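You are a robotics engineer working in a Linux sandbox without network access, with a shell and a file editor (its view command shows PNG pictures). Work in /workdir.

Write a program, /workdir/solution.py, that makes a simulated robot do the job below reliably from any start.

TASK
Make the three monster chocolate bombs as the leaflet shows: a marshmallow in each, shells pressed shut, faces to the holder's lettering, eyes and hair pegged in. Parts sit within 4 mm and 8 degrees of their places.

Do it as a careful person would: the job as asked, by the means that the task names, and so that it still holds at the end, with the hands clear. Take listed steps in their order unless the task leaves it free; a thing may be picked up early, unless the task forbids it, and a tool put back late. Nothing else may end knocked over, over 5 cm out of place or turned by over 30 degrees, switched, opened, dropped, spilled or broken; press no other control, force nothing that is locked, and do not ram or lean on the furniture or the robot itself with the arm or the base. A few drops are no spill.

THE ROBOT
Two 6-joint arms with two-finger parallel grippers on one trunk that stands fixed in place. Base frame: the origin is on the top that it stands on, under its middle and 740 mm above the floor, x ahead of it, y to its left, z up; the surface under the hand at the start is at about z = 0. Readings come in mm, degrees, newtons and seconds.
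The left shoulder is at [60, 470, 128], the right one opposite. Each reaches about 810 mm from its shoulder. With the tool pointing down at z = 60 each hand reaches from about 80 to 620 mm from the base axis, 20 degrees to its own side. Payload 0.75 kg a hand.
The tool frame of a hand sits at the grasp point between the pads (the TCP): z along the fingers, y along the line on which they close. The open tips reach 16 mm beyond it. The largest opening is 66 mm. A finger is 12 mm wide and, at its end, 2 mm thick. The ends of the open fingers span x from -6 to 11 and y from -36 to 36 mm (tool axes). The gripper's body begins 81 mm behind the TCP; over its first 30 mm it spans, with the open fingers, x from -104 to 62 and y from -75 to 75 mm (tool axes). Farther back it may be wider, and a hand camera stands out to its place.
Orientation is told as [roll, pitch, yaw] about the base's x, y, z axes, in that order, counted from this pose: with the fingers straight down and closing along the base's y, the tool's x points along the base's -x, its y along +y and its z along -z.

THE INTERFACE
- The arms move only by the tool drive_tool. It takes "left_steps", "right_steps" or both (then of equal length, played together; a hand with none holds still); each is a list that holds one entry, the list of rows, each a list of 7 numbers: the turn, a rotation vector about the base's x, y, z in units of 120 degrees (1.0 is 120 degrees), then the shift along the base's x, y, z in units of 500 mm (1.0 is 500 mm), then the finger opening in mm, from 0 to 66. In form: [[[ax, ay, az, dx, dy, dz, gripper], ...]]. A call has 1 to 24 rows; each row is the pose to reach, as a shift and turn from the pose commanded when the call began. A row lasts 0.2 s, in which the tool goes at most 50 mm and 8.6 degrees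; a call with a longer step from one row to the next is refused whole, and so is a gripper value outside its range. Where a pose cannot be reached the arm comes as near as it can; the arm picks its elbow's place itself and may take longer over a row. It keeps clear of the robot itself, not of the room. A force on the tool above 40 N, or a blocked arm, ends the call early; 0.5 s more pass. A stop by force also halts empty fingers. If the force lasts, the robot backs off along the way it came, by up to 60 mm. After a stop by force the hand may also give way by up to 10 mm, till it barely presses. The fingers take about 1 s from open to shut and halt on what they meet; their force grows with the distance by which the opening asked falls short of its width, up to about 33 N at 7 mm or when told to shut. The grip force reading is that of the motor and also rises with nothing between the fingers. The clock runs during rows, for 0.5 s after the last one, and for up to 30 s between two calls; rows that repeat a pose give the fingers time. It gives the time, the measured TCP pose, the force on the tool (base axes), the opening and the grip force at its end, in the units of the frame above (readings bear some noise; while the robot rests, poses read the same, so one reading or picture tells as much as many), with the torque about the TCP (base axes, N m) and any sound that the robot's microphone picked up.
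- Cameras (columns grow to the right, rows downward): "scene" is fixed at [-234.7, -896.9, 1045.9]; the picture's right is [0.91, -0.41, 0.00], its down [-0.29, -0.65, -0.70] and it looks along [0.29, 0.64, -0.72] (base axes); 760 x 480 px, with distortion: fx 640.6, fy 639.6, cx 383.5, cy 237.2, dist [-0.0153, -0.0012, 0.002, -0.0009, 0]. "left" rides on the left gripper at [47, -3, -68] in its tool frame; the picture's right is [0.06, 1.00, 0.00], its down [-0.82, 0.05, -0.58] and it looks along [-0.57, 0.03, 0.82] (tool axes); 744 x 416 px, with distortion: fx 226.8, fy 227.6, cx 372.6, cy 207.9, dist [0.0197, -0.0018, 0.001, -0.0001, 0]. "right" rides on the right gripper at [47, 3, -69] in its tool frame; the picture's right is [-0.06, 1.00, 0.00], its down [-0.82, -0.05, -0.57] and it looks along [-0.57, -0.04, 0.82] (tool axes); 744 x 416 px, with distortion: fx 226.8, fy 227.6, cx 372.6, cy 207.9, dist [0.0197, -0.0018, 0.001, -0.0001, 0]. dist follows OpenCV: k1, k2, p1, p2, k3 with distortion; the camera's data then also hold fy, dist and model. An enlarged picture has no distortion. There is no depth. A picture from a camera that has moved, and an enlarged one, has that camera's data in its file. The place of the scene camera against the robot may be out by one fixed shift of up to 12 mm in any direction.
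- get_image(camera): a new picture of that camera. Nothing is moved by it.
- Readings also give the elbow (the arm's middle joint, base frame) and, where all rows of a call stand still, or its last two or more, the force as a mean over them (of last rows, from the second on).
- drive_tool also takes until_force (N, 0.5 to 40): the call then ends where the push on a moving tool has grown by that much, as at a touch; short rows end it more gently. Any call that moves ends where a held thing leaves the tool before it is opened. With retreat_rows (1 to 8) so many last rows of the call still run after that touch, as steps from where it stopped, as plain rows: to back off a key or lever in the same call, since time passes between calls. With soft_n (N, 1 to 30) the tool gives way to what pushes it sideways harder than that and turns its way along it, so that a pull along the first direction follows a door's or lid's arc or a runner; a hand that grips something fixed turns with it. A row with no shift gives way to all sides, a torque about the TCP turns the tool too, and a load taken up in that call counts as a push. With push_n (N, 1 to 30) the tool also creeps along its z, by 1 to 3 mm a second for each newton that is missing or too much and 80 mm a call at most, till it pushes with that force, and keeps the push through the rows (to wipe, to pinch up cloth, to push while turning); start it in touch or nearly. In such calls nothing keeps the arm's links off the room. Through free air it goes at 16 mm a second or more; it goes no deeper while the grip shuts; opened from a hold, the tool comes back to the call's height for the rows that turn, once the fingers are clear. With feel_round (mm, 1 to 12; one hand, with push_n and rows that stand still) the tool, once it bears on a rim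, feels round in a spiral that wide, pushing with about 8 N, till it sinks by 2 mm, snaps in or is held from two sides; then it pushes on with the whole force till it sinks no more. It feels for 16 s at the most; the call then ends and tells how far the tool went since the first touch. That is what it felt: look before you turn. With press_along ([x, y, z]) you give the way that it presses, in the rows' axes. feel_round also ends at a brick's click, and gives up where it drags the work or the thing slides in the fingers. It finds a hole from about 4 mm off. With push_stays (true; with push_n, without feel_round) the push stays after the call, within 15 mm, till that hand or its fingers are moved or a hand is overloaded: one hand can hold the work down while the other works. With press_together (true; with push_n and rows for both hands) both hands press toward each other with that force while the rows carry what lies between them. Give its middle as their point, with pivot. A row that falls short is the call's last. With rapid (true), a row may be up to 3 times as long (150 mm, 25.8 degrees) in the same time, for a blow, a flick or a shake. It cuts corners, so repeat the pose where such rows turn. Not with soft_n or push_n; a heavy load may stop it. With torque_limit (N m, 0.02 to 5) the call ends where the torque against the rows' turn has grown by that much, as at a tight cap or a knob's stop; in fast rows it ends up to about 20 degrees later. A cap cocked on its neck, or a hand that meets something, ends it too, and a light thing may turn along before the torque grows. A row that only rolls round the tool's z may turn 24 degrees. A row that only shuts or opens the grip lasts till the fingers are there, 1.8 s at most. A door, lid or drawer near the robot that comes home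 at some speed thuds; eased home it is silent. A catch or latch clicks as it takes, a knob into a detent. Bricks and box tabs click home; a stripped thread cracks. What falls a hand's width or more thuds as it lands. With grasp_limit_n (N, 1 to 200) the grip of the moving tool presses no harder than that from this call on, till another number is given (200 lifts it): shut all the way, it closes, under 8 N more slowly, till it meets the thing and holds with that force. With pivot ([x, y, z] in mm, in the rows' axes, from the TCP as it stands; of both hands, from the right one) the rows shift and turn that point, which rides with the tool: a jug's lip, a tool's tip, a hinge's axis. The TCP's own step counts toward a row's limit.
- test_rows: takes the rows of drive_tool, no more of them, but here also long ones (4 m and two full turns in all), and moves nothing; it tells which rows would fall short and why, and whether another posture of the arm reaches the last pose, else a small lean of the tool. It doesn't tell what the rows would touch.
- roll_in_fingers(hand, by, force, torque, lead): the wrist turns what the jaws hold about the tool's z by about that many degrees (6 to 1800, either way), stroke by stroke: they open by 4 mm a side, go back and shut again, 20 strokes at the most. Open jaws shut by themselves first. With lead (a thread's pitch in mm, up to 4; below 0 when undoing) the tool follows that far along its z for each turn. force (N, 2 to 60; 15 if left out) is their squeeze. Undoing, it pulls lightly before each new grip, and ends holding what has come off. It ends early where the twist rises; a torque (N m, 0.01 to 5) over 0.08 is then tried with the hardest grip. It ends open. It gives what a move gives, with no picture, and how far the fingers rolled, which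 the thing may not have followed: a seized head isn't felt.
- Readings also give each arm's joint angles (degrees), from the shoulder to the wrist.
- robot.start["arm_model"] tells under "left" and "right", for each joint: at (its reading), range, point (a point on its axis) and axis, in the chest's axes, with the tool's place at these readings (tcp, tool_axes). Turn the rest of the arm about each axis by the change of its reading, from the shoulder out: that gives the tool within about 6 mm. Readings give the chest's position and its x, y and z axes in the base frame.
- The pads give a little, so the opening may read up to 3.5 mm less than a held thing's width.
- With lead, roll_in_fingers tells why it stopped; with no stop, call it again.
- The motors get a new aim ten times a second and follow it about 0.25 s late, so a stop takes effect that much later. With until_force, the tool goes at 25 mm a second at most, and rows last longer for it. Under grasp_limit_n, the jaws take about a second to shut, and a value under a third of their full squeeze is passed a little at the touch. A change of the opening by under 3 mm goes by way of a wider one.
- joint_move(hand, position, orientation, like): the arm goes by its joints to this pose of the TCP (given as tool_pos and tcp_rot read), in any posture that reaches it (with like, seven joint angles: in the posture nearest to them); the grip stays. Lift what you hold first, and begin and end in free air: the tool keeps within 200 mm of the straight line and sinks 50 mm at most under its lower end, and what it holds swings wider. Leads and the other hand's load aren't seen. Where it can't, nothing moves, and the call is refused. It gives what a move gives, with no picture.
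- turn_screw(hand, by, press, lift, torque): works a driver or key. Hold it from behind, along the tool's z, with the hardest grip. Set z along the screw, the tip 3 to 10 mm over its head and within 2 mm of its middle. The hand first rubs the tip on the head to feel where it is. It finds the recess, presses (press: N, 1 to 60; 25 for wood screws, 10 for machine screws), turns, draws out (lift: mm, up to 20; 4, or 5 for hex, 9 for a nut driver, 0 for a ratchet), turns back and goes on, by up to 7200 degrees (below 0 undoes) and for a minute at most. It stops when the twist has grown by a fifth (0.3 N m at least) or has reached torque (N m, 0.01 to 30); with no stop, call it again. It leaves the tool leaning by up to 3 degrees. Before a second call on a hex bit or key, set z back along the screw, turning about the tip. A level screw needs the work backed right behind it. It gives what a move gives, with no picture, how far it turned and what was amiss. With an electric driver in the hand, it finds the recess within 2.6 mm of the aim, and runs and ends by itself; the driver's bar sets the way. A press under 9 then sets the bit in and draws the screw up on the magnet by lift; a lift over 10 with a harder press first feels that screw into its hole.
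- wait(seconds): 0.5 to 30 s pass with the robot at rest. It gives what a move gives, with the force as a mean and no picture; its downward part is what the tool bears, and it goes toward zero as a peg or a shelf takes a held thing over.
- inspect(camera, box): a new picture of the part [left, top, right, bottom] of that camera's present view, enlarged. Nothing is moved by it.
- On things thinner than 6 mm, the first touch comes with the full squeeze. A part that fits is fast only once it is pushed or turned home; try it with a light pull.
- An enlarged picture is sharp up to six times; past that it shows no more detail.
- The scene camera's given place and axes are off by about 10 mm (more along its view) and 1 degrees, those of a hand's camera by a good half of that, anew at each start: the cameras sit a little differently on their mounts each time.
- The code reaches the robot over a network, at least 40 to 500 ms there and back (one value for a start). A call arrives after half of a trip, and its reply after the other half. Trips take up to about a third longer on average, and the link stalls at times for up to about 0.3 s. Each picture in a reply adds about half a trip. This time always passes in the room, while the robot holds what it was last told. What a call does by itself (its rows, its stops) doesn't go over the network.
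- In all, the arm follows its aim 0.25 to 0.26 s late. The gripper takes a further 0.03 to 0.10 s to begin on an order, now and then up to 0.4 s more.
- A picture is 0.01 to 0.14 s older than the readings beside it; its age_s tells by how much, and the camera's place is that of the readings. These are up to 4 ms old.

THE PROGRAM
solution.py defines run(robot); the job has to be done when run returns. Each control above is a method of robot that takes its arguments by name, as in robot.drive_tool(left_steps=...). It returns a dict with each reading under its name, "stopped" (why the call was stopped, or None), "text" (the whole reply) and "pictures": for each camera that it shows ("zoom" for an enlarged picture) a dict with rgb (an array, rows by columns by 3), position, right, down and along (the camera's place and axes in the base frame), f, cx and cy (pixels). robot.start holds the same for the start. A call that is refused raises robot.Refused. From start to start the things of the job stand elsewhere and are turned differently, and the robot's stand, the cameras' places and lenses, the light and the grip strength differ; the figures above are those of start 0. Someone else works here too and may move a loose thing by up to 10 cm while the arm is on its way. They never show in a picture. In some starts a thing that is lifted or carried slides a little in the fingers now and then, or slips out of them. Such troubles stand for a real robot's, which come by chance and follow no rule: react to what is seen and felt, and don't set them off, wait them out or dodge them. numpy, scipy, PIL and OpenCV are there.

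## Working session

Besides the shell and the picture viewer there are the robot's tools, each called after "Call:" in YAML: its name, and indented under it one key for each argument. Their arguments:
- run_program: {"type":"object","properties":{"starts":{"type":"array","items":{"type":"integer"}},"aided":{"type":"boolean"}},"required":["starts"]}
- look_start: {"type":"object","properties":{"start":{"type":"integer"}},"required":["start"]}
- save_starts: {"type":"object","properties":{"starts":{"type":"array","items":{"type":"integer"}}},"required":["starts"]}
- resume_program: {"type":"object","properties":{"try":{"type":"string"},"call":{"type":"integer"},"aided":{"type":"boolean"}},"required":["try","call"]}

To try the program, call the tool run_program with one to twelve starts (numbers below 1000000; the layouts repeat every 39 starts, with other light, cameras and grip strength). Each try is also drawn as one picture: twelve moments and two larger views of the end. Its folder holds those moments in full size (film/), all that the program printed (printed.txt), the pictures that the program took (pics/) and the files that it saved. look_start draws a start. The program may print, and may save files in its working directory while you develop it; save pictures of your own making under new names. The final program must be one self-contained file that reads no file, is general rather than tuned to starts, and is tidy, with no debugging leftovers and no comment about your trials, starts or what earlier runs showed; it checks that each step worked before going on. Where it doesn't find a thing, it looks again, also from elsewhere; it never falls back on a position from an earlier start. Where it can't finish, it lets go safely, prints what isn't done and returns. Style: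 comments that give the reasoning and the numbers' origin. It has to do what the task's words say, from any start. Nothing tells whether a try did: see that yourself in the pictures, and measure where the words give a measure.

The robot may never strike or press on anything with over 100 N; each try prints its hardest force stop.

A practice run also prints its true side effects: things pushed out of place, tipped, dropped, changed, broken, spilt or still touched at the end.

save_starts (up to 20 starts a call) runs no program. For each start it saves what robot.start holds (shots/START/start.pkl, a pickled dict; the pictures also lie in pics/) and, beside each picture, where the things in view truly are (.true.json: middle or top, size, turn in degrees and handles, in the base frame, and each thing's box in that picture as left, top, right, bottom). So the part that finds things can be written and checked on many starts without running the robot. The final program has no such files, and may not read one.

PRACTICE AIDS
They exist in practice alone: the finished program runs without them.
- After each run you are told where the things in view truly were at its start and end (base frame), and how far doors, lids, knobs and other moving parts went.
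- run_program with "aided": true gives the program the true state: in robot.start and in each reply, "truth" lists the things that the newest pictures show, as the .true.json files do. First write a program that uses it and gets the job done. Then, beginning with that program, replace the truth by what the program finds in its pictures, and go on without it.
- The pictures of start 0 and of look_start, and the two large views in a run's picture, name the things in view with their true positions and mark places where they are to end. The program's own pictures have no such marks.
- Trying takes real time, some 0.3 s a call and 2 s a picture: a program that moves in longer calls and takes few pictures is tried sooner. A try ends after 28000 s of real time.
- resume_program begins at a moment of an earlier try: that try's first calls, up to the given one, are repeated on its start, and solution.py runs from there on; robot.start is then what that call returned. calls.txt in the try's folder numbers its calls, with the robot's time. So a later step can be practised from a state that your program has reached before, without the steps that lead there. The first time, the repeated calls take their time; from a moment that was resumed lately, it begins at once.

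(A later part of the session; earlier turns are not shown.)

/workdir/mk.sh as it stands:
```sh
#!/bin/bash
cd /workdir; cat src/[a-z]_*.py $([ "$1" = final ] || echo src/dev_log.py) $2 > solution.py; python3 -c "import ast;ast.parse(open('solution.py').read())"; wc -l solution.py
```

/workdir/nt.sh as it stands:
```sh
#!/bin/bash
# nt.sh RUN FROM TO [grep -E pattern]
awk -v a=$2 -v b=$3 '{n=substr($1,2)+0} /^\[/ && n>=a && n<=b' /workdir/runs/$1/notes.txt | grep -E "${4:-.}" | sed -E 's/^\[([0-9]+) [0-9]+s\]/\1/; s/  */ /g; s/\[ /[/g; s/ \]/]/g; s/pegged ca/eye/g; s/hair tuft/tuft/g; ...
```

Call:
run_program:
  starts: [123,124,126,128,129,130,131,132]
  aided: true

```text
start 123: the program ran to its end; ended at 657 s after 354 calls; force stops 0; side effects: none; picture: runs/042_start123/film.png
truly, at the start (base frame, mm): case holder middle [290.0, 8.0, 26.0], turned -90.0 degrees; green bottom shell middle [194.0, 110.0, 24.0], turned -102.0 degrees; large marshmallow middle [375.0, -15.0, 22.0], turned 77.0 degrees; pegged candy eye middle [324.0, -338.0, 21.0], turned 131.0 degrees; pegged candy eye middle [416.0, -208.0, 21.0], turned -69.0 degrees; hair tuft middle [156.0, -257.0, 24.0], turned -120.0 degrees; orange bottom shell middle [343.0, 310.0, 24.0], turned 45.0 degrees; large marshmallow middle [445.0, -288.0, 22.0], turned 38.0 degrees; pegged candy eye middle [321.0, -239.0, 26.0], turned 0.0 degrees; pegged candy eye middle [379.0, -269.0, 21.0], turned 169.0 degrees; hair tuft middle [143.0, -69.0, 24.0], turned 123.0 degrees; purple bottom shell middle [148.0, 205.0, 24.0], turned 45.0 degrees; large marshmallow middle [196.0, -350.0, 22.0], turned -126.0 degrees; pegged candy eye middle [328.0, -151.0, 21.0], turned 59.0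 degrees; pegged candy eye middle [108.0, -33.0, 9.0], turned -21.0 degrees; hair tuft middle [113.0, -228.0, 12.0], turned -170.0 degrees
truly, at the end (base frame, mm): case holder middle [290.0, 8.0, 26.0], turned -90.0 degrees; green bottom shell middle [289.0, 93.0, 38.0], turned -104.0 degrees; large marshmallow middle [289.0, 91.0, 45.0], turned 79.0 degrees; pegged candy eye middle [324.0, -338.0, 21.0], turned 131.0 degrees; pegged candy eye middle [416.0, -208.0, 21.0], turned -69.0 degrees; hair tuft middle [156.0, -257.0, 24.0], turned -120.0 degrees; orange bottom shell middle [290.0, 8.0, 38.0], turned 38.0 degrees; pegged candy eye middle [321.0, -239.0, 26.0], turned 0.0 degrees; pegged candy eye middle [379.0, -269.0, 21.0], turned 169.0 degrees; hair tuft middle [143.0, -69.0, 24.0], turned 123.0 degrees; purple bottom shell middle [290.0, -79.0, 38.0], turned 135.0 degrees; large marshmallow middle [291.0, -79.0, 45.0], turned -125.0 degrees; pegged candy eye middle [328.0, -151.0, 21.0], turned 59.0 degrees; pegged candy eye middle [108.0, -33.0, 9.0], turned -21.0 degrees; hair tuft middle [113.0, -228.0, 12.0], turned -170.0 degrees; green face shell middle [289.0, 93.0, 60.0], turned -89.0 degrees
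Not done: one eye is not in place; one eye is not in place; one eye is not in place; one e
VERDICT off (234.9, 'tuft') tilt 0 yaws [-23, 78, 78] unseen 0 troubles 0

start 124: the program ran to its end; ended at 632 s after 348 calls; force stops 0; side effects: none; picture: runs/042_start124/film.png
truly, at the start (base frame, mm): case holder middle [220.0, 100.0, 26.0], turned 5.0 degrees; green bottom shell middle [493.0, 321.0, 12.0], turned 125.0 degrees; large marshmallow middle [434.0, -89.0, 22.0], turned -126.0 degrees; pegged candy eye middle [263.0, -348.0, 21.0], turned -99.0 degrees; pegged candy eye middle [374.0, -315.0, 21.0], turned -75.0 degrees; hair tuft middle [297.0, -312.0, 24.0], turned 76.0 degrees; orange bottom shell middle [243.0, 305.0, 24.0], turned -175.0 degrees; large marshmallow middle [426.0, -250.0, 22.0], turned -54.0 degrees; pegged candy eye middle [208.0, -94.0, 21.0], turned -62.0 degrees; pegged candy eye middle [203.0, -350.0, 21.0], turned -102.0 degrees; hair tuft middle [197.0, -165.0, 24.0], turned 109.0 degrees; purple bottom shell middle [262.0, -109.0, 24.0], turned 9.0 degrees; large marshmallow middle [405.0, 17.0, 22.0], turned -24.0 degrees; pegged candy eye middle [480.0, -261.0, 9.0], turned 78.0 degrees; pegged candy eye middle [152.0, -10.0, 21.0], turned -87.0 degrees; hair tuft middle [388.0, -20.0, 24.0], turned 9.0 degrees
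truly, at the end (base frame, mm): case holder middle [220.0, 100.0, 26.0], turned 5.0 degrees; green bottom shell middle [136.0, 94.0, 38.0], turned 89.0 degrees; pegged candy eye middle [263.0, -348.0, 21.0], turned -99.0 degrees; pegged candy eye middle [374.0, -315.0, 21.0], turned -75.0 degrees; hair tuft middle [297.0, -312.0, 24.0], turned 76.0 degrees; orange bottom shell middle [219.0, 101.0, 38.0], turned -178.0 degrees; pegged candy eye middle [208.0, -94.0, 21.0], turned -62.0 degrees; pegged candy eye middle [203.0, -350.0, 21.0], turned -102.0 degrees; hair tuft middle [197.0, -165.0, 24.0], turned 109.0 degrees; purple bottom shell middle [305.0, 108.0, 38.0], turned 0.0 degrees; large marshmallow middle [305.0, 109.0, 45.0], turned -21.0 degrees; pegged candy eye middle [152.0, -10.0, 21.0], turned -87.0 degrees; hair tuft middle [388.0, -20.0, 24.0], turned 9.0 degrees; green face shell middle [136.0, 94.0, 60.0], turned 6.0 degrees; orange face shell middle [219.0, 101.0, 60.0], turned 4.0 degrees; purple face shell middle [305.0, 108.0, 60.0], turned 4.0 degrees
Not done: one eye is not in place; one eye is not in place; one eye is not in place; one e
VERDICT off (283.7, 'tuft') tilt 0 yaws [-84, -49, -49] unseen 0 troubles 0

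start 126: the program ran to its end; ended at 716 s after 375 calls; force stops 0; side effects: none; picture: runs/042_start126/film.png
truly, at the start (base frame, mm): case holder middle [272.0, 20.0, 26.0], turned 95.0 degrees; green bottom shell middle [249.0, 315.0, 24.0], turned -60.0 degrees; large marshmallow middle [360.0, -325.0, 22.0], turned -61.0 degrees; pegged candy eye middle [173.0, -131.0, 21.0], turned 64.0 degrees; pegged candy eye middle [169.0, -70.0, 21.0], turned -70.0 degrees; hair tuft middle [343.0, -150.0, 24.0], turned 5.0 degrees; orange bottom shell middle [387.0, 137.0, 24.0], turned -91.0 degrees; large marshmallow middle [437.0, -316.0, 22.0], turned 72.0 degrees; pegged candy eye middle [199.0, -371.0, 21.0], turned -89.0 degrees; pegged candy eye middle [113.0, 102.0, 9.0], turned 47.0 degrees; hair tuft middle [120.0, -5.0, 12.0], turned 8.0 degrees; purple bottom shell middle [106.0, 255.0, 12.0], turned -2.0 degrees; large marshmallow middle [448.0, -108.0, 22.0], turned -168.0 degrees; pegged candy eye middle [369.0, 45.0, 21.0], turned -159.0 degrees; pegged candy eye middle [176.0, -229.0, 21.0], turned 54.0 degrees; hair tuft middle [380.0, -90.0, 24.0], turned -97.0 degrees
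truly, at the end (base frame, mm): case holder middle [272.0, 20.0, 26.0], turned 95.0 degrees; green bottom shell middle [278.0, -64.0, 38.0], turned 79.0 degrees; pegged candy eye middle [173.0, -131.0, 21.0], turned 64.0 degrees; pegged candy eye middle [169.0, -70.0, 21.0], turned -70.0 degrees; hair tuft middle [343.0, -150.0, 24.0], turned 5.0 degrees; orange bottom shell middle [272.0, 21.0, 38.0], turned -92.0 degrees; large marshmallow middle [265.0, 103.0, 45.0], turned -171.0 degrees; pegged candy eye middle [199.0, -371.0, 21.0], turned -89.0 degrees; pegged candy eye middle [113.0, 102.0, 9.0], turned 47.0 degrees; hair tuft middle [120.0, -5.0, 12.0], turned 8.0 degrees; purple bottom shell middle [264.0, 104.0, 38.0], turned 4.0 degrees; large marshmallow middle [272.0, 21.0, 45.0], turned -165.0 degrees; pegged candy eye middle [369.0, 45.0, 21.0], turned -159.0 degrees; pegged candy eye middle [176.0, -229.0, 21.0], turned 54.0 degrees; hair tuft middle [380.0, -90.0, 24.0], turned -97.0 degrees; green face shell middle [278.0, -64.0, 60.0], turned 99.0 degrees
Not done: one eye is not in place; one eye is not in place; one eye is not in place; one e
VERDICT off (183.9, 'tuft') tilt 0 yaws [75, 3, 3] unseen 0 troubles 2

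start 128: the program ran to its end; ended at 1508 s after 864 calls; force stops 0; side effects: mb dome orange is still touched; picture: runs/042_start128/film.png
truly, at the start (base frame, mm): case holder middle [356.0, 3.0, 26.0], turned 70.0 degrees; green bottom shell middle [107.0, 279.0, 12.0], turned -103.0 degrees; large marshmallow middle [211.0, -149.0, 22.0], turned 87.0 degrees; pegged candy eye middle [400.0, -367.0, 21.0], turned -124.0 degrees; pegged candy eye middle [290.0, -427.0, 7.0], turned 175.0 degrees; hair tuft middle [401.0, -296.0, 24.0], turned -93.0 degrees; orange bottom shell middle [193.0, -5.0, 24.0], turned 13.0 degrees; large marshmallow middle [153.0, -285.0, 22.0], turned -147.0 degrees; pegged candy eye middle [366.0, -270.0, 21.0], turned 63.0 degrees; pegged candy eye middle [126.0, -161.0, 9.0], turned -88.0 degrees; hair tuft middle [357.0, -340.0, 24.0], turned 115.0 degrees; purple bottom shell middle [268.0, 389.0, 24.0], turned 21.0 degrees; large marshmallow middle [404.0, -169.0, 22.0], turned -60.0 degrees; pegged candy eye middle [408.0, -250.0, 21.0], turned -167.0 degrees; pegged candy eye middle [178.0, -337.0, 21.0], turned 89.0 degrees; hair tuft middle [318.0, -341.0, 24.0], turned -138.0 degrees
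truly, at the end (base frame, mm): case holder middle [355.0, 3.0, 26.0], turned 70.0 degrees; green bottom shell middle [239.0, -50.0, 24.0], turned -109.0 degrees; large marshmallow middle [180.0, -27.0, 22.0], turned 65.0 degrees; pegged candy eye middle [400.0, -367.0, 21.0], turned -124.0 degrees; pegged candy eye middle [290.0, -427.0, 7.0], turned 175.0 degrees; hair tuft middle [401.0, -296.0, 24.0], turned -93.0 degrees; orange bottom shell middle [326.0, -77.0, 38.0], turned 1.0 degrees; large marshmallow middle [383.0, 83.0, 45.0], turned 54.0 degrees; pegged candy eye middle [366.0, -270.0, 21.0], turned 63.0 degrees; pegged candy eye middle [126.0, -161.0, 9.0], turned -88.0 degrees; hair tuft middle [357.0, -340.0, 24.0], turned 115.0 degrees; purple bottom shell middle [384.0, 84.0, 38.0], turned 25.0 degrees; large marshmallow middle [328.0, -78.0, 45.0], turned -38.0 degrees; pegged candy eye middle [408.0, -250.0, 21.0], turned -167.0 degrees; pegged candy eye middle [178.0, -337.0, 21.0], turned 89.0 degrees; hair tuft middle [318.0, -341.0, 24.0], turned -138.0 degrees
CRASH nd s.troubles < 10, 'dev limit'
           ^^^^^^^^^^^^^^^^^^^^^^^^^^^^^^
AssertionError: dev limit

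VERDICT off (388.7, 'tuft') tilt 0 yaws [51, 51, 51] unseen 0 troubles 10

start 129: the program ran to its end; ended at 576 s after 364 calls; force stops 0; side effects: none; picture: runs/042_start129/film.png
truly, at the start (base frame, mm): case holder middle [340.0, 8.0, 26.0], turned -90.0 degrees; green bottom shell middle [220.0, 312.0, 24.0], turned 162.0 degrees; large marshmallow middle [160.0, -275.0, 11.0], turned 90.0 degrees; pegged candy eye middle [244.0, -231.0, 21.0], turned 169.0 degrees; pegged candy eye middle [422.0, 23.0, 21.0], turned 31.0 degrees; hair tuft middle [265.0, -123.0, 24.0], turned -89.0 degrees; orange bottom shell middle [427.0, 229.0, 24.0], turned 83.0 degrees; large marshmallow middle [223.0, -353.0, 22.0], turned -76.0 degrees; pegged candy eye middle [210.0, -177.0, 21.0], turned 117.0 degrees; pegged candy eye middle [488.0, -40.0, 21.0], turned -42.0 degrees; hair tuft middle [238.0, 8.0, 24.0], turned 105.0 degrees; purple bottom shell middle [244.0, -60.0, 24.0], turned 81.0 degrees; large marshmallow middle [495.0, -356.0, 22.0], turned -21.0 degrees; pegged candy eye middle [218.0, -318.0, 21.0], turned 101.0 degrees; pegged candy eye middle [238.0, -155.0, 21.0], turned 143.0 degrees; hair tuft middle [397.0, -381.0, 24.0], turned 90.0 degrees
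truly, at the end (base frame, mm): case holder middle [340.0, 8.0, 26.0], turned -90.0 degrees; green bottom shell middle [340.0, 94.0, 38.0], turned 162.0 degrees; large marshmallow middle [341.0, -77.0, 45.0], turned -137.0 degrees; pegged candy eye middle [244.0, -231.0, 21.0], turned 169.0 degrees; pegged candy eye middle [422.0, 23.0, 21.0], turned 31.0 degrees; hair tuft middle [265.0, -123.0, 24.0], turned -89.0 degrees; orange bottom shell middle [339.0, 7.0, 38.0], turned 83.0 degrees; pegged candy eye middle [210.0, -177.0, 21.0], turned 117.0 degrees; pegged candy eye middle [488.0, -40.0, 21.0], turned -42.0 degrees; hair tuft middle [238.0, 8.0, 24.0], turned 105.0 degrees; purple bottom shell middle [341.0, -76.0, 38.0], turned 86.0 degrees; pegged candy eye middle [218.0, -318.0, 21.0], turned 101.0 degrees; pegged candy eye middle [238.0, -155.0, 21.0], turned 143.0 degrees; hair tuft middle [397.0, -381.0, 24.0], turned 90.0 degrees; green face shell middle [340.0, 94.0, 60.0], turned -95.0 degrees; orange face shell middle [339.0, 7.0, 60.0], turned -93.0 degrees
Not done: one eye is not in place; one eye is not in place; one eye is not in place; one e
VERDICT off (154.1, 'tuft') tilt 180 yaws [-88, -88, -92] unseen 0 troubles 0

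start 130: the program ran to its end; ended at 595 s after 348 calls; force stops 0; side effects: none; picture: runs/042_start130/film.png
truly, at the start (base frame, mm): case holder middle [268.0, 23.0, 26.0], turned -70.0 degrees; green bottom shell middle [381.0, 304.0, 24.0], turned -152.0 degrees; large marshmallow middle [355.0, -168.0, 22.0], turned -13.0 degrees; pegged candy eye middle [431.0, -57.0, 21.0], turned -103.0 degrees; pegged candy eye middle [257.0, -332.0, 21.0], turned 100.0 degrees; hair tuft middle [125.0, -175.0, 12.0], turned -84.0 degrees; orange bottom shell middle [410.0, 156.0, 24.0], turned 36.0 degrees; large marshmallow middle [318.0, -339.0, 22.0], turned 149.0 degrees; pegged candy eye middle [513.0, -289.0, 9.0], turned -79.0 degrees; pegged candy eye middle [155.0, -255.0, 21.0], turned 36.0 degrees; hair tuft middle [273.0, -416.0, 12.0], turned -94.0 degrees; purple bottom shell middle [104.0, 176.0, 12.0], turned 11.0 degrees; large marshmallow middle [434.0, 26.0, 22.0], turned 96.0 degrees; pegged candy eye middle [188.0, -334.0, 21.0], turned -17.0 degrees; pegged candy eye middle [118.0, -26.0, 9.0], turned 125.0 degrees; hair tuft middle [270.0, -339.0, 24.0], turned 162.0 degrees
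truly, at the end (base frame, mm): case holder middle [268.0, 23.0, 26.0], turned -70.0 degrees; green bottom shell middle [239.0, 105.0, 38.0], turned -153.0 degrees; large marshmallow middle [296.0, -55.0, 45.0], turned -21.0 degrees; pegged candy eye middle [431.0, -57.0, 21.0], turned -103.0 degrees; pegged candy eye middle [257.0, -332.0, 21.0], turned 100.0 degrees; hair tuft middle [125.0, -175.0, 12.0], turned -84.0 degrees; orange bottom shell middle [268.0, 25.0, 38.0], turned 31.0 degrees; pegged candy eye middle [513.0, -289.0, 9.0], turned -79.0 degrees; pegged candy eye middle [155.0, -255.0, 21.0], turned 36.0 degrees; hair tuft middle [273.0, -416.0, 12.0], turned -94.0 degrees; purple bottom shell middle [297.0, -55.0, 38.0], turned 114.0 degrees; large marshmallow middle [239.0, 104.0, 45.0], turned 84.0 degrees; pegged candy eye middle [188.0, -334.0, 21.0], turned -17.0 degrees; pegged candy eye middle [118.0, -26.0, 9.0], turned 125.0 degrees; hair tuft middle [270.0, -339.0, 24.0], turned 162.0 degrees; green face shell middle [239.0, 105.0, 60.0], turned -69.0 degrees
Not done: one eye is not in place; one eye is not in place; one eye is not in place; one e
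VERDICT off (317.0, 'tuft') tilt 0 yaws [-54, -54, -89] unseen 0 troubles 0

start 131: the program ran to its end; ended at 732 s after 436 calls; force stops 0; side effects: none; picture: runs/042_start131/film.png
truly, at the start (base frame, mm): case holder middle [290.0, 8.0, 26.0], turned -90.0 degrees; green bottom shell middle [388.0, 2.0, 24.0], turned 98.0 degrees; pegged candy eye middle [421.0, -363.0, 21.0], turned -112.0 degrees; pegged candy eye middle [239.0, -324.0, 21.0], turned 151.0 degrees; hair tuft middle [62.0, -72.0, 8.0], turned 71.0 degrees; orange bottom shell middle [459.0, 329.0, 24.0], turned -167.0 degrees; pegged candy eye middle [209.0, 33.0, 21.0], turned -77.0 degrees; pegged candy eye middle [344.0, -317.0, 21.0], turned -127.0 degrees; hair tuft middle [296.0, -323.0, 19.0], turned -180.0 degrees; purple bottom shell middle [106.0, 122.0, 12.0], turned 145.0 degrees; large marshmallow middle [490.0, -262.0, 11.0], turned -89.0 degrees; pegged candy eye middle [420.0, -111.0, 21.0], turned -117.0 degrees; pegged candy eye middle [349.0, -413.0, 7.0], turned -180.0 degrees; green face shell middle [294.0, 260.0, 29.0], turned 158.0 degrees; orange face shell middle [211.0, 391.0, 29.0], turned -38.0 degrees; purple face shell middle [123.0, 205.0, 25.0], turned -9.0 degrees
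truly, at the end (base frame, mm): case holder middle [290.0, 8.0, 26.0], turned -90.0 degrees; green bottom shell middle [290.0, 94.0, 38.0], turned 99.0 degrees; pegged candy eye middle [239.0, -324.0, 21.0], turned 151.0 degrees; hair tuft middle [62.0, -72.0, 8.0], turned 71.0 degrees; orange bottom shell middle [290.0, 8.0, 38.0], turned -174.0 degrees; large marshmallow middle [290.0, -75.0, 45.0], turned -106.0 degrees; pegged candy eye middle [209.0, 33.0, 21.0], turned -77.0 degrees; pegged candy eye middle [344.0, -317.0, 21.0], turned -127.0 degrees; hair tuft middle [296.0, -323.0, 19.0], turned -180.0 degrees; purple bottom shell middle [290.0, -76.0, 38.0], turned 147.0 degrees; pegged candy eye middle [420.0, -111.0, 21.0], turned -117.0 degrees; pegged candy eye middle [349.0, -413.0, 7.0], turned -180.0 degrees; hair tuft middle [170.0, -177.0, 24.0], turned 102.0 degrees; green face shell middle [290.0, 94.0, 60.0], turned -88.0 degrees; orange face shell middle [290.0, 8.0, 60.0], turned -91.0 degrees; purple face shell middle [290.0, -76.0, 60.0], turned -95.0 degrees
Not done: one eye is not in place; one eye is not in place; one eye is not in place; one e
VERDICT off (301.2, 'tuft') tilt 90 yaws [-72, -50, -40] unseen 0 troubles 0

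start 132: the program ran to its end; ended at 635 s after 373 calls; force stops 0; side effects: none; picture: runs/042_start132/film.png
truly, at the start (base frame, mm): case holder middle [290.0, 8.0, 26.0], turned -90.0 degrees; green bottom shell middle [216.0, 288.0, 24.0], turned -122.0 degrees; large marshmallow middle [202.0, -83.0, 22.0], turned 112.0 degrees; pegged candy eye middle [413.0, -307.0, 21.0], turned -175.0 degrees; pegged candy eye middle [337.0, -411.0, 9.0], turned -147.0 degrees; hair tuft middle [475.0, -308.0, 12.0], turned -46.0 degrees; orange bottom shell middle [203.0, 198.0, 24.0], turned -62.0 degrees; large marshmallow middle [436.0, -144.0, 22.0], turned 93.0 degrees; pegged candy eye middle [382.0, -376.0, 21.0], turned 124.0 degrees; pegged candy eye middle [170.0, 31.0, 21.0], turned -145.0 degrees; hair tuft middle [455.0, -110.0, 24.0], turned 69.0 degrees; purple bottom shell middle [399.0, -12.0, 24.0], turned -131.0 degrees; large marshmallow middle [268.0, -400.0, 11.0], turned 1.0 degrees; pegged candy eye middle [188.0, -341.0, 21.0], turned 28.0 degrees; pegged candy eye middle [463.0, -260.0, 21.0], turned -83.0 degrees; hair tuft middle [156.0, -29.0, 24.0], turned 29.0 degrees
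truly, at the end (base frame, mm): case holder middle [290.0, 8.0, 26.0], turned -90.0 degrees; green bottom shell middle [290.0, 92.0, 38.0], turned -119.0 degrees; pegged candy eye middle [413.0, -307.0, 21.0], turned -175.0 degrees; pegged candy eye middle [337.0, -411.0, 9.0], turned -147.0 degrees; hair tuft middle [475.0, -308.0, 12.0], turned -46.0 degrees; orange bottom shell middle [291.0, 8.0, 38.0], turned -65.0 degrees; pegged candy eye middle [382.0, -376.0, 21.0], turned 124.0 degrees; pegged candy eye middle [170.0, 31.0, 21.0], turned -145.0 degrees; hair tuft middle [455.0, -110.0, 24.0], turned 69.0 degrees; purple bottom shell middle [289.0, -76.0, 38.0], turned -128.0 degrees; large marshmallow middle [289.0, -78.0, 45.0], turned 20.0 degrees; pegged candy eye middle [188.0, -341.0, 21.0], turned 28.0 degrees; pegged candy eye middle [463.0, -260.0, 21.0], turned -83.0 degrees; hair tuft middle [156.0, -29.0, 24.0], turned 29.0 degrees; green face shell middle [290.0, 92.0, 60.0], turned -91.0 degrees; orange face shell middle [291.0, 8.0, 60.0], turned -90.0 degrees
Not done: one eye is not in place; one eye is not in place; one eye is not in place; one e
VERDICT off (199.5, 'tuft') tilt 0 yaws [-52, -52, -52] unseen 0 troubles 0
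```

```bash
cd /workdir && ./mk.sh && W=170 ./nt.sh 042_start128 140 900 "PLAN|TROUBLE|STOPPED|DO |->" | head -90; W=170 ./nt.sh 042_start126 0 900 "TROUBLE|STOPPED|DO "
```

```text
2353 solution.py
140 -> pB [267.3 387.3 23.4] tilt 0.6@7 yaw 1
142 -> gF [418.5 348.1 28.1] tilt 0.7@37 yaw -178
152 PLAN gB [107 275 12] tilt 0 cost 0.6 left lean 22 to goal [332.4 -77.8 26.3] tilt 0.0@0 yaw -19 0.2s
169 PLAN oB [197 -7 24] tilt 1 cost 0 left lean 1 to goal [360.1 2.5 26.3] tilt 0.0@0 yaw -19 0.3s
186 PLAN pB [267 387 23] tilt 1 cost 0 left lean 1 to goal [388.1 82.3 26.3] tilt 0.0@0 yaw -19 0.2s
202 PLAN mm [218 -152 22] tilt 0 cost 0 right lean 0 to goal [331.4 -77 35.3] tilt 0.0@0 yaw -19 1.1s
220 PLAN mm [411 -169 22] tilt 0 cost 0.1 right lean 7 to goal [359.4 2.2 35.3] tilt 0.0@0 yaw -19 0.2s
236 DO search_seats
240 DO search_all
276 -> mm [186.2 -307.1 21.8] tilt 0.2@-123 yaw 3
276 PLAN mm [186 -307 22] tilt 0 cost 1.2 right lean 30 to goal [386.8 81.5 35.3] tilt 0.0@0 yaw -19 0.2s
294 PLAN mm [388 85 46] tilt 0 cost 0 left lean 0 to goal [387 83.8 34.9] tilt 0.1@67 yaw -19 0.3s
311 PLAN gF [419 348 28] tilt 1 cost 2.6 left lean 15 to goal [331.9 -77.2 49.2] tilt 0.1@124 yaw -19 0.3s
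332 TROUBLE the place for the gF is not as it was
332 DO put_back
340 DO settle_doubt
340 DO recheck
347 DO recheck
353 DO search_seats
366 TROUBLE the gB has left its place
427 -> gF [422.2 349.4 47.5] tilt 1.6@4 yaw -176
452 DO search_seats
464 -> gB [359.9 1.9 36.9] tilt 0.3@2 yaw 158
464 PLAN gB [360 2 37] tilt 0 cost 0.1 right lean 7 to goal [332.4 -78.3 26.3] tilt 0.0@0 yaw -19 0.3s
475 TROUBLE the gB is not in the fingers as it was
475 DO put_back
490 -> gB [360.4 1.3 36.8] tilt 0.6@41 yaw -169
490 PLAN gB [360 1 37] tilt 1 cost 0.1 right lean 7 to goal [332.4 -78.3 26.3] tilt 0.0@0 yaw -19 0.3s
500 TROUBLE the gB is not in the fingers as it was
500 DO put_back
514 -> gB [360.4 1.7 36.2] tilt 0.6@28 yaw -26
514 PLAN gB [360 2 36] tilt 1 cost 0.1 right lean 7 to goal [332.4 -78.3 26.3] tilt 0.0@0 yaw -19 0.3s
525 TROUBLE the gB is not in the fingers as it was
525 DO put_back
540 -> gB [361.1 1.1 36.6] tilt 0.3@-15 yaw 7
540 PLAN gB [361 1 37] tilt 0 cost 0.1 right lean 7 to goal [332.4 -78.3 26.3] tilt 0.0@0 yaw -19 0.3s
550 TROUBLE the gB is not in the fingers as it was
550 DO put_back
567 -> gB [361.5 0.6 36.6] tilt 0.1@-29 yaw -140
567 PLAN gB [362 1 37] tilt 0 cost 0.1 right lean 8 to goal [332.4 -78.3 26.3] tilt 0.0@0 yaw -19 0.3s
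580 TROUBLE the gB is not in the fingers as it was
580 DO put_back
595 -> gB [361.4 2.6 37.6] tilt 0.2@-180 yaw -40
595 PLAN gB [361 3 38] tilt 0 cost 0.1 right lean 8 to goal [332.4 -78.3 26.3] tilt 0.0@0 yaw -19 0.3s
605 TROUBLE the gB is not in the fingers as it was
605 DO put_back
620 -> gB [360.7 1.4 37.4] tilt 0.3@149 yaw -163
620 PLAN gB [361 1 37] tilt 0 cost 0.1 right lean 7 to goal [332.4 -78.3 26.3] tilt 0.0@0 yaw -19 0.3s
637 DO search_seats
639 -> mm [331.8 -76 45.7] tilt 0.1@-43 yaw -2
639 PLAN mm [332 -76 46] tilt 0 cost 0 right lean 0 to goal [331.7 -77.8 35.3] tilt 0.0@0 yaw -19 0.3s
657 PLAN gF [422 349 47] tilt 2 cost 0.9 left lean 24 to goal [331.9 -77.8 48.1] tilt 0.1@91 yaw -19 0.3s
685 TROUBLE the gF is not in the fingers as it was
685 DO put_back
700 -> gF^ [191.7 26.6 28.6] tilt 179.4@174 yaw -180
700 PLAN gF [192 27 29] tilt 179 cost 9.4 left lean 52 via [424.6 367.2 35.1] tilt 57.0@-90 yaw -90 13.2s
718 -> gF [423.6 381.6 27.9] tilt 0.6@94 yaw -1
718 PLAN gF [424 382 28] tilt 1 cost 2.5 left lean 15 to goal [332.8 -78.5 47.8] tilt 0.1@-2 yaw -19 0.3s
787 DO square_up
797 DO square_up
850 PLAN oF [146 76 29] tilt 2 cost 0.3 left lean 7 to goal [359.7 2.5 49.4] tilt 0.1@-76 yaw -19 0.4s
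859 TROUBLE the place for the oF is not as it was
859 DO put_back
160 STOPPED stopped in row 7 (left hand): the held thing left the tool; the commanded pose is now the measured one
160 TROUBLE stopped in row 7 (left hand): the held thing left the tool; the commanded pose is now the measured one
160 DO put_back
255 TROUBLE the gF is no longer where it was
```

View /workdir/runs/042_start128/film.png

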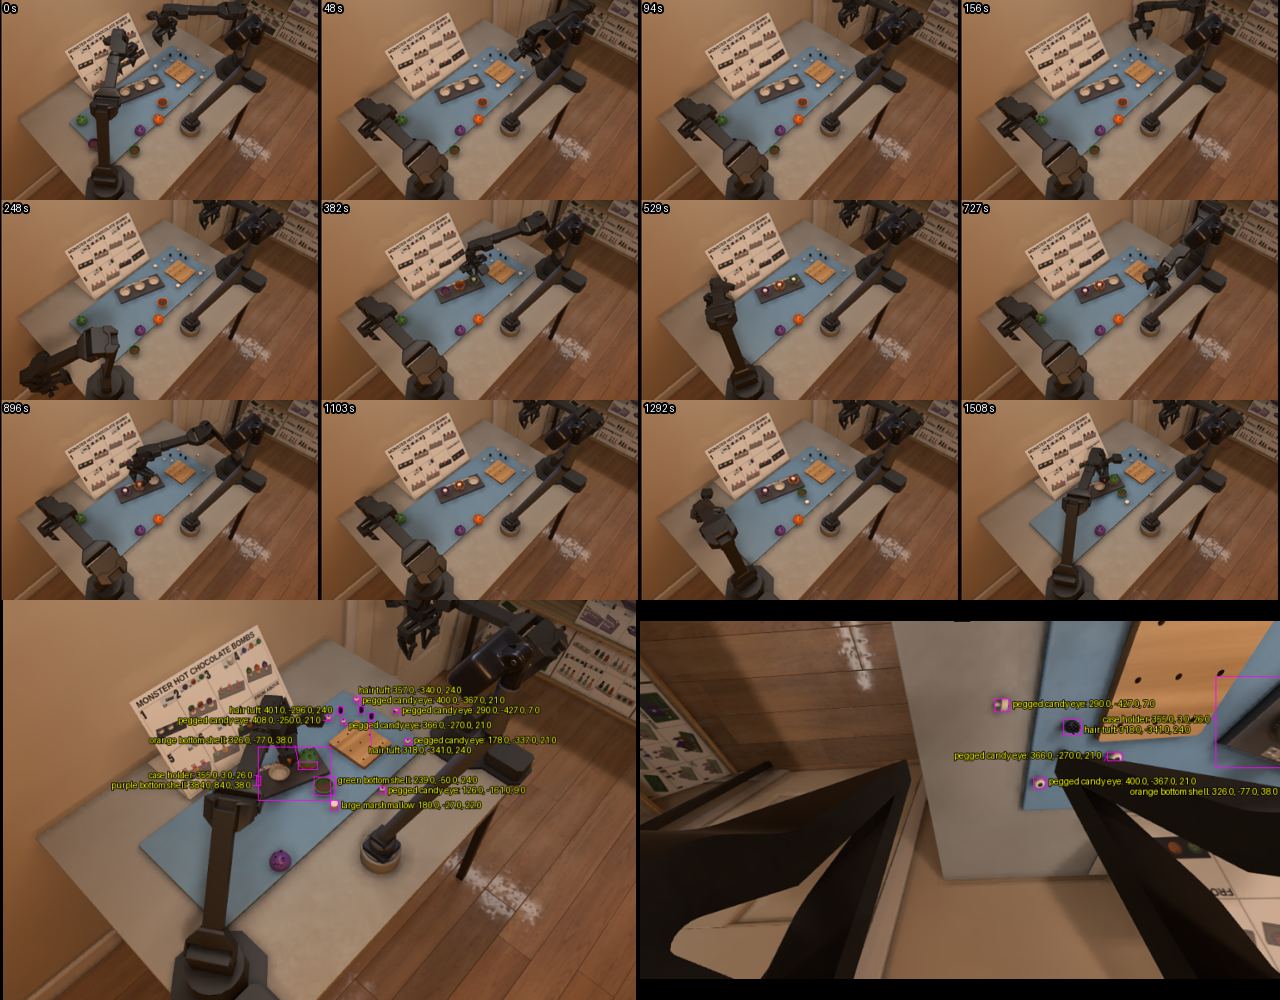

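```bash
cd /workdir; ls; wc -l src/*.py; df -h . | tail -1
```

```text
bench13.pkl
body.py
bowlholds.pkl
dl.py
e1.py
e2.py
e3.py
e4.py
e5.py
e6.py
e7.py
e8.py
e9.py
ed.py
exp
fake.py
fing.py
hits.pkl
hold.py
hold2.py
hold3.py
holds.pkl
kin.py
lib0.py
lib1.py
lv.py
maps.pkl
mk.sh
mmrows.pkl
nt.sh
pics
resume.txt
runs
sheet.py
shots
show.py
sm.sh
solution.py
src
src_016
src_019
src_023
src_027
src_028
src_032
src_034
src_038
src_039
src_040
st2.py
start0
stats.py
t1.py
t10.py
t11.py
t12.py
t13.py
t14.py
t15.py
t16.py
t17.py
t18.py
t19.py
t2.py
t20.py
t21.py
t22.py
t23.py
t24.py
t25.py
t26.py
t27.py
t28.py
t29.py
t3.py
t30.py
t31.py
t32.py
t33.py
t34.py
t35.py
t36.py
t37.py
t38.py
t39.py
t4.py
t40.py
t41.py
t42.py
t43.py
t44.py
t45.py
t46.py
t47.py
t48.py
t49.py
t5.py
t50.py
t51.py
t52.py
t53.py
t54.py
t55.py
t56.py
t57.py
t58.py
t59.py
t6.py
t60.py
t61.py
t62.py
t63.py
t64.py
t65.npy
t65.py
t66.py
t67.py
t68.py
t69.py
t7.py
t70.py
t71.py
t72.py
t73.py
t74.py
t75.py
t76.py
t77.py
t78.py
t79.py
t8.py
t80.py
t81.py
t82.py
t83.py
t84.py
t85.py
t86.py
t87.py
t88.py
t89.py
t9.py
t90.py
t91.py
t92.py
t93.py
t94.py
t95.py
t96.py
v
vis0.py
   112 src/a_geom.py
   267 src/b_arm.py
   233 src/c_view.py
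   174 src/d_shapes.py
   120 src/dev_log.py
   159 src/e_calib.py
    75 src/f_world.py
   211 src/g_find.py
   244 src/h_plan.py
   210 src/i_scout.py
   548 src/j_job.py
  2353 total
/dev/vda        252G  6.8G   75G   9% /
```

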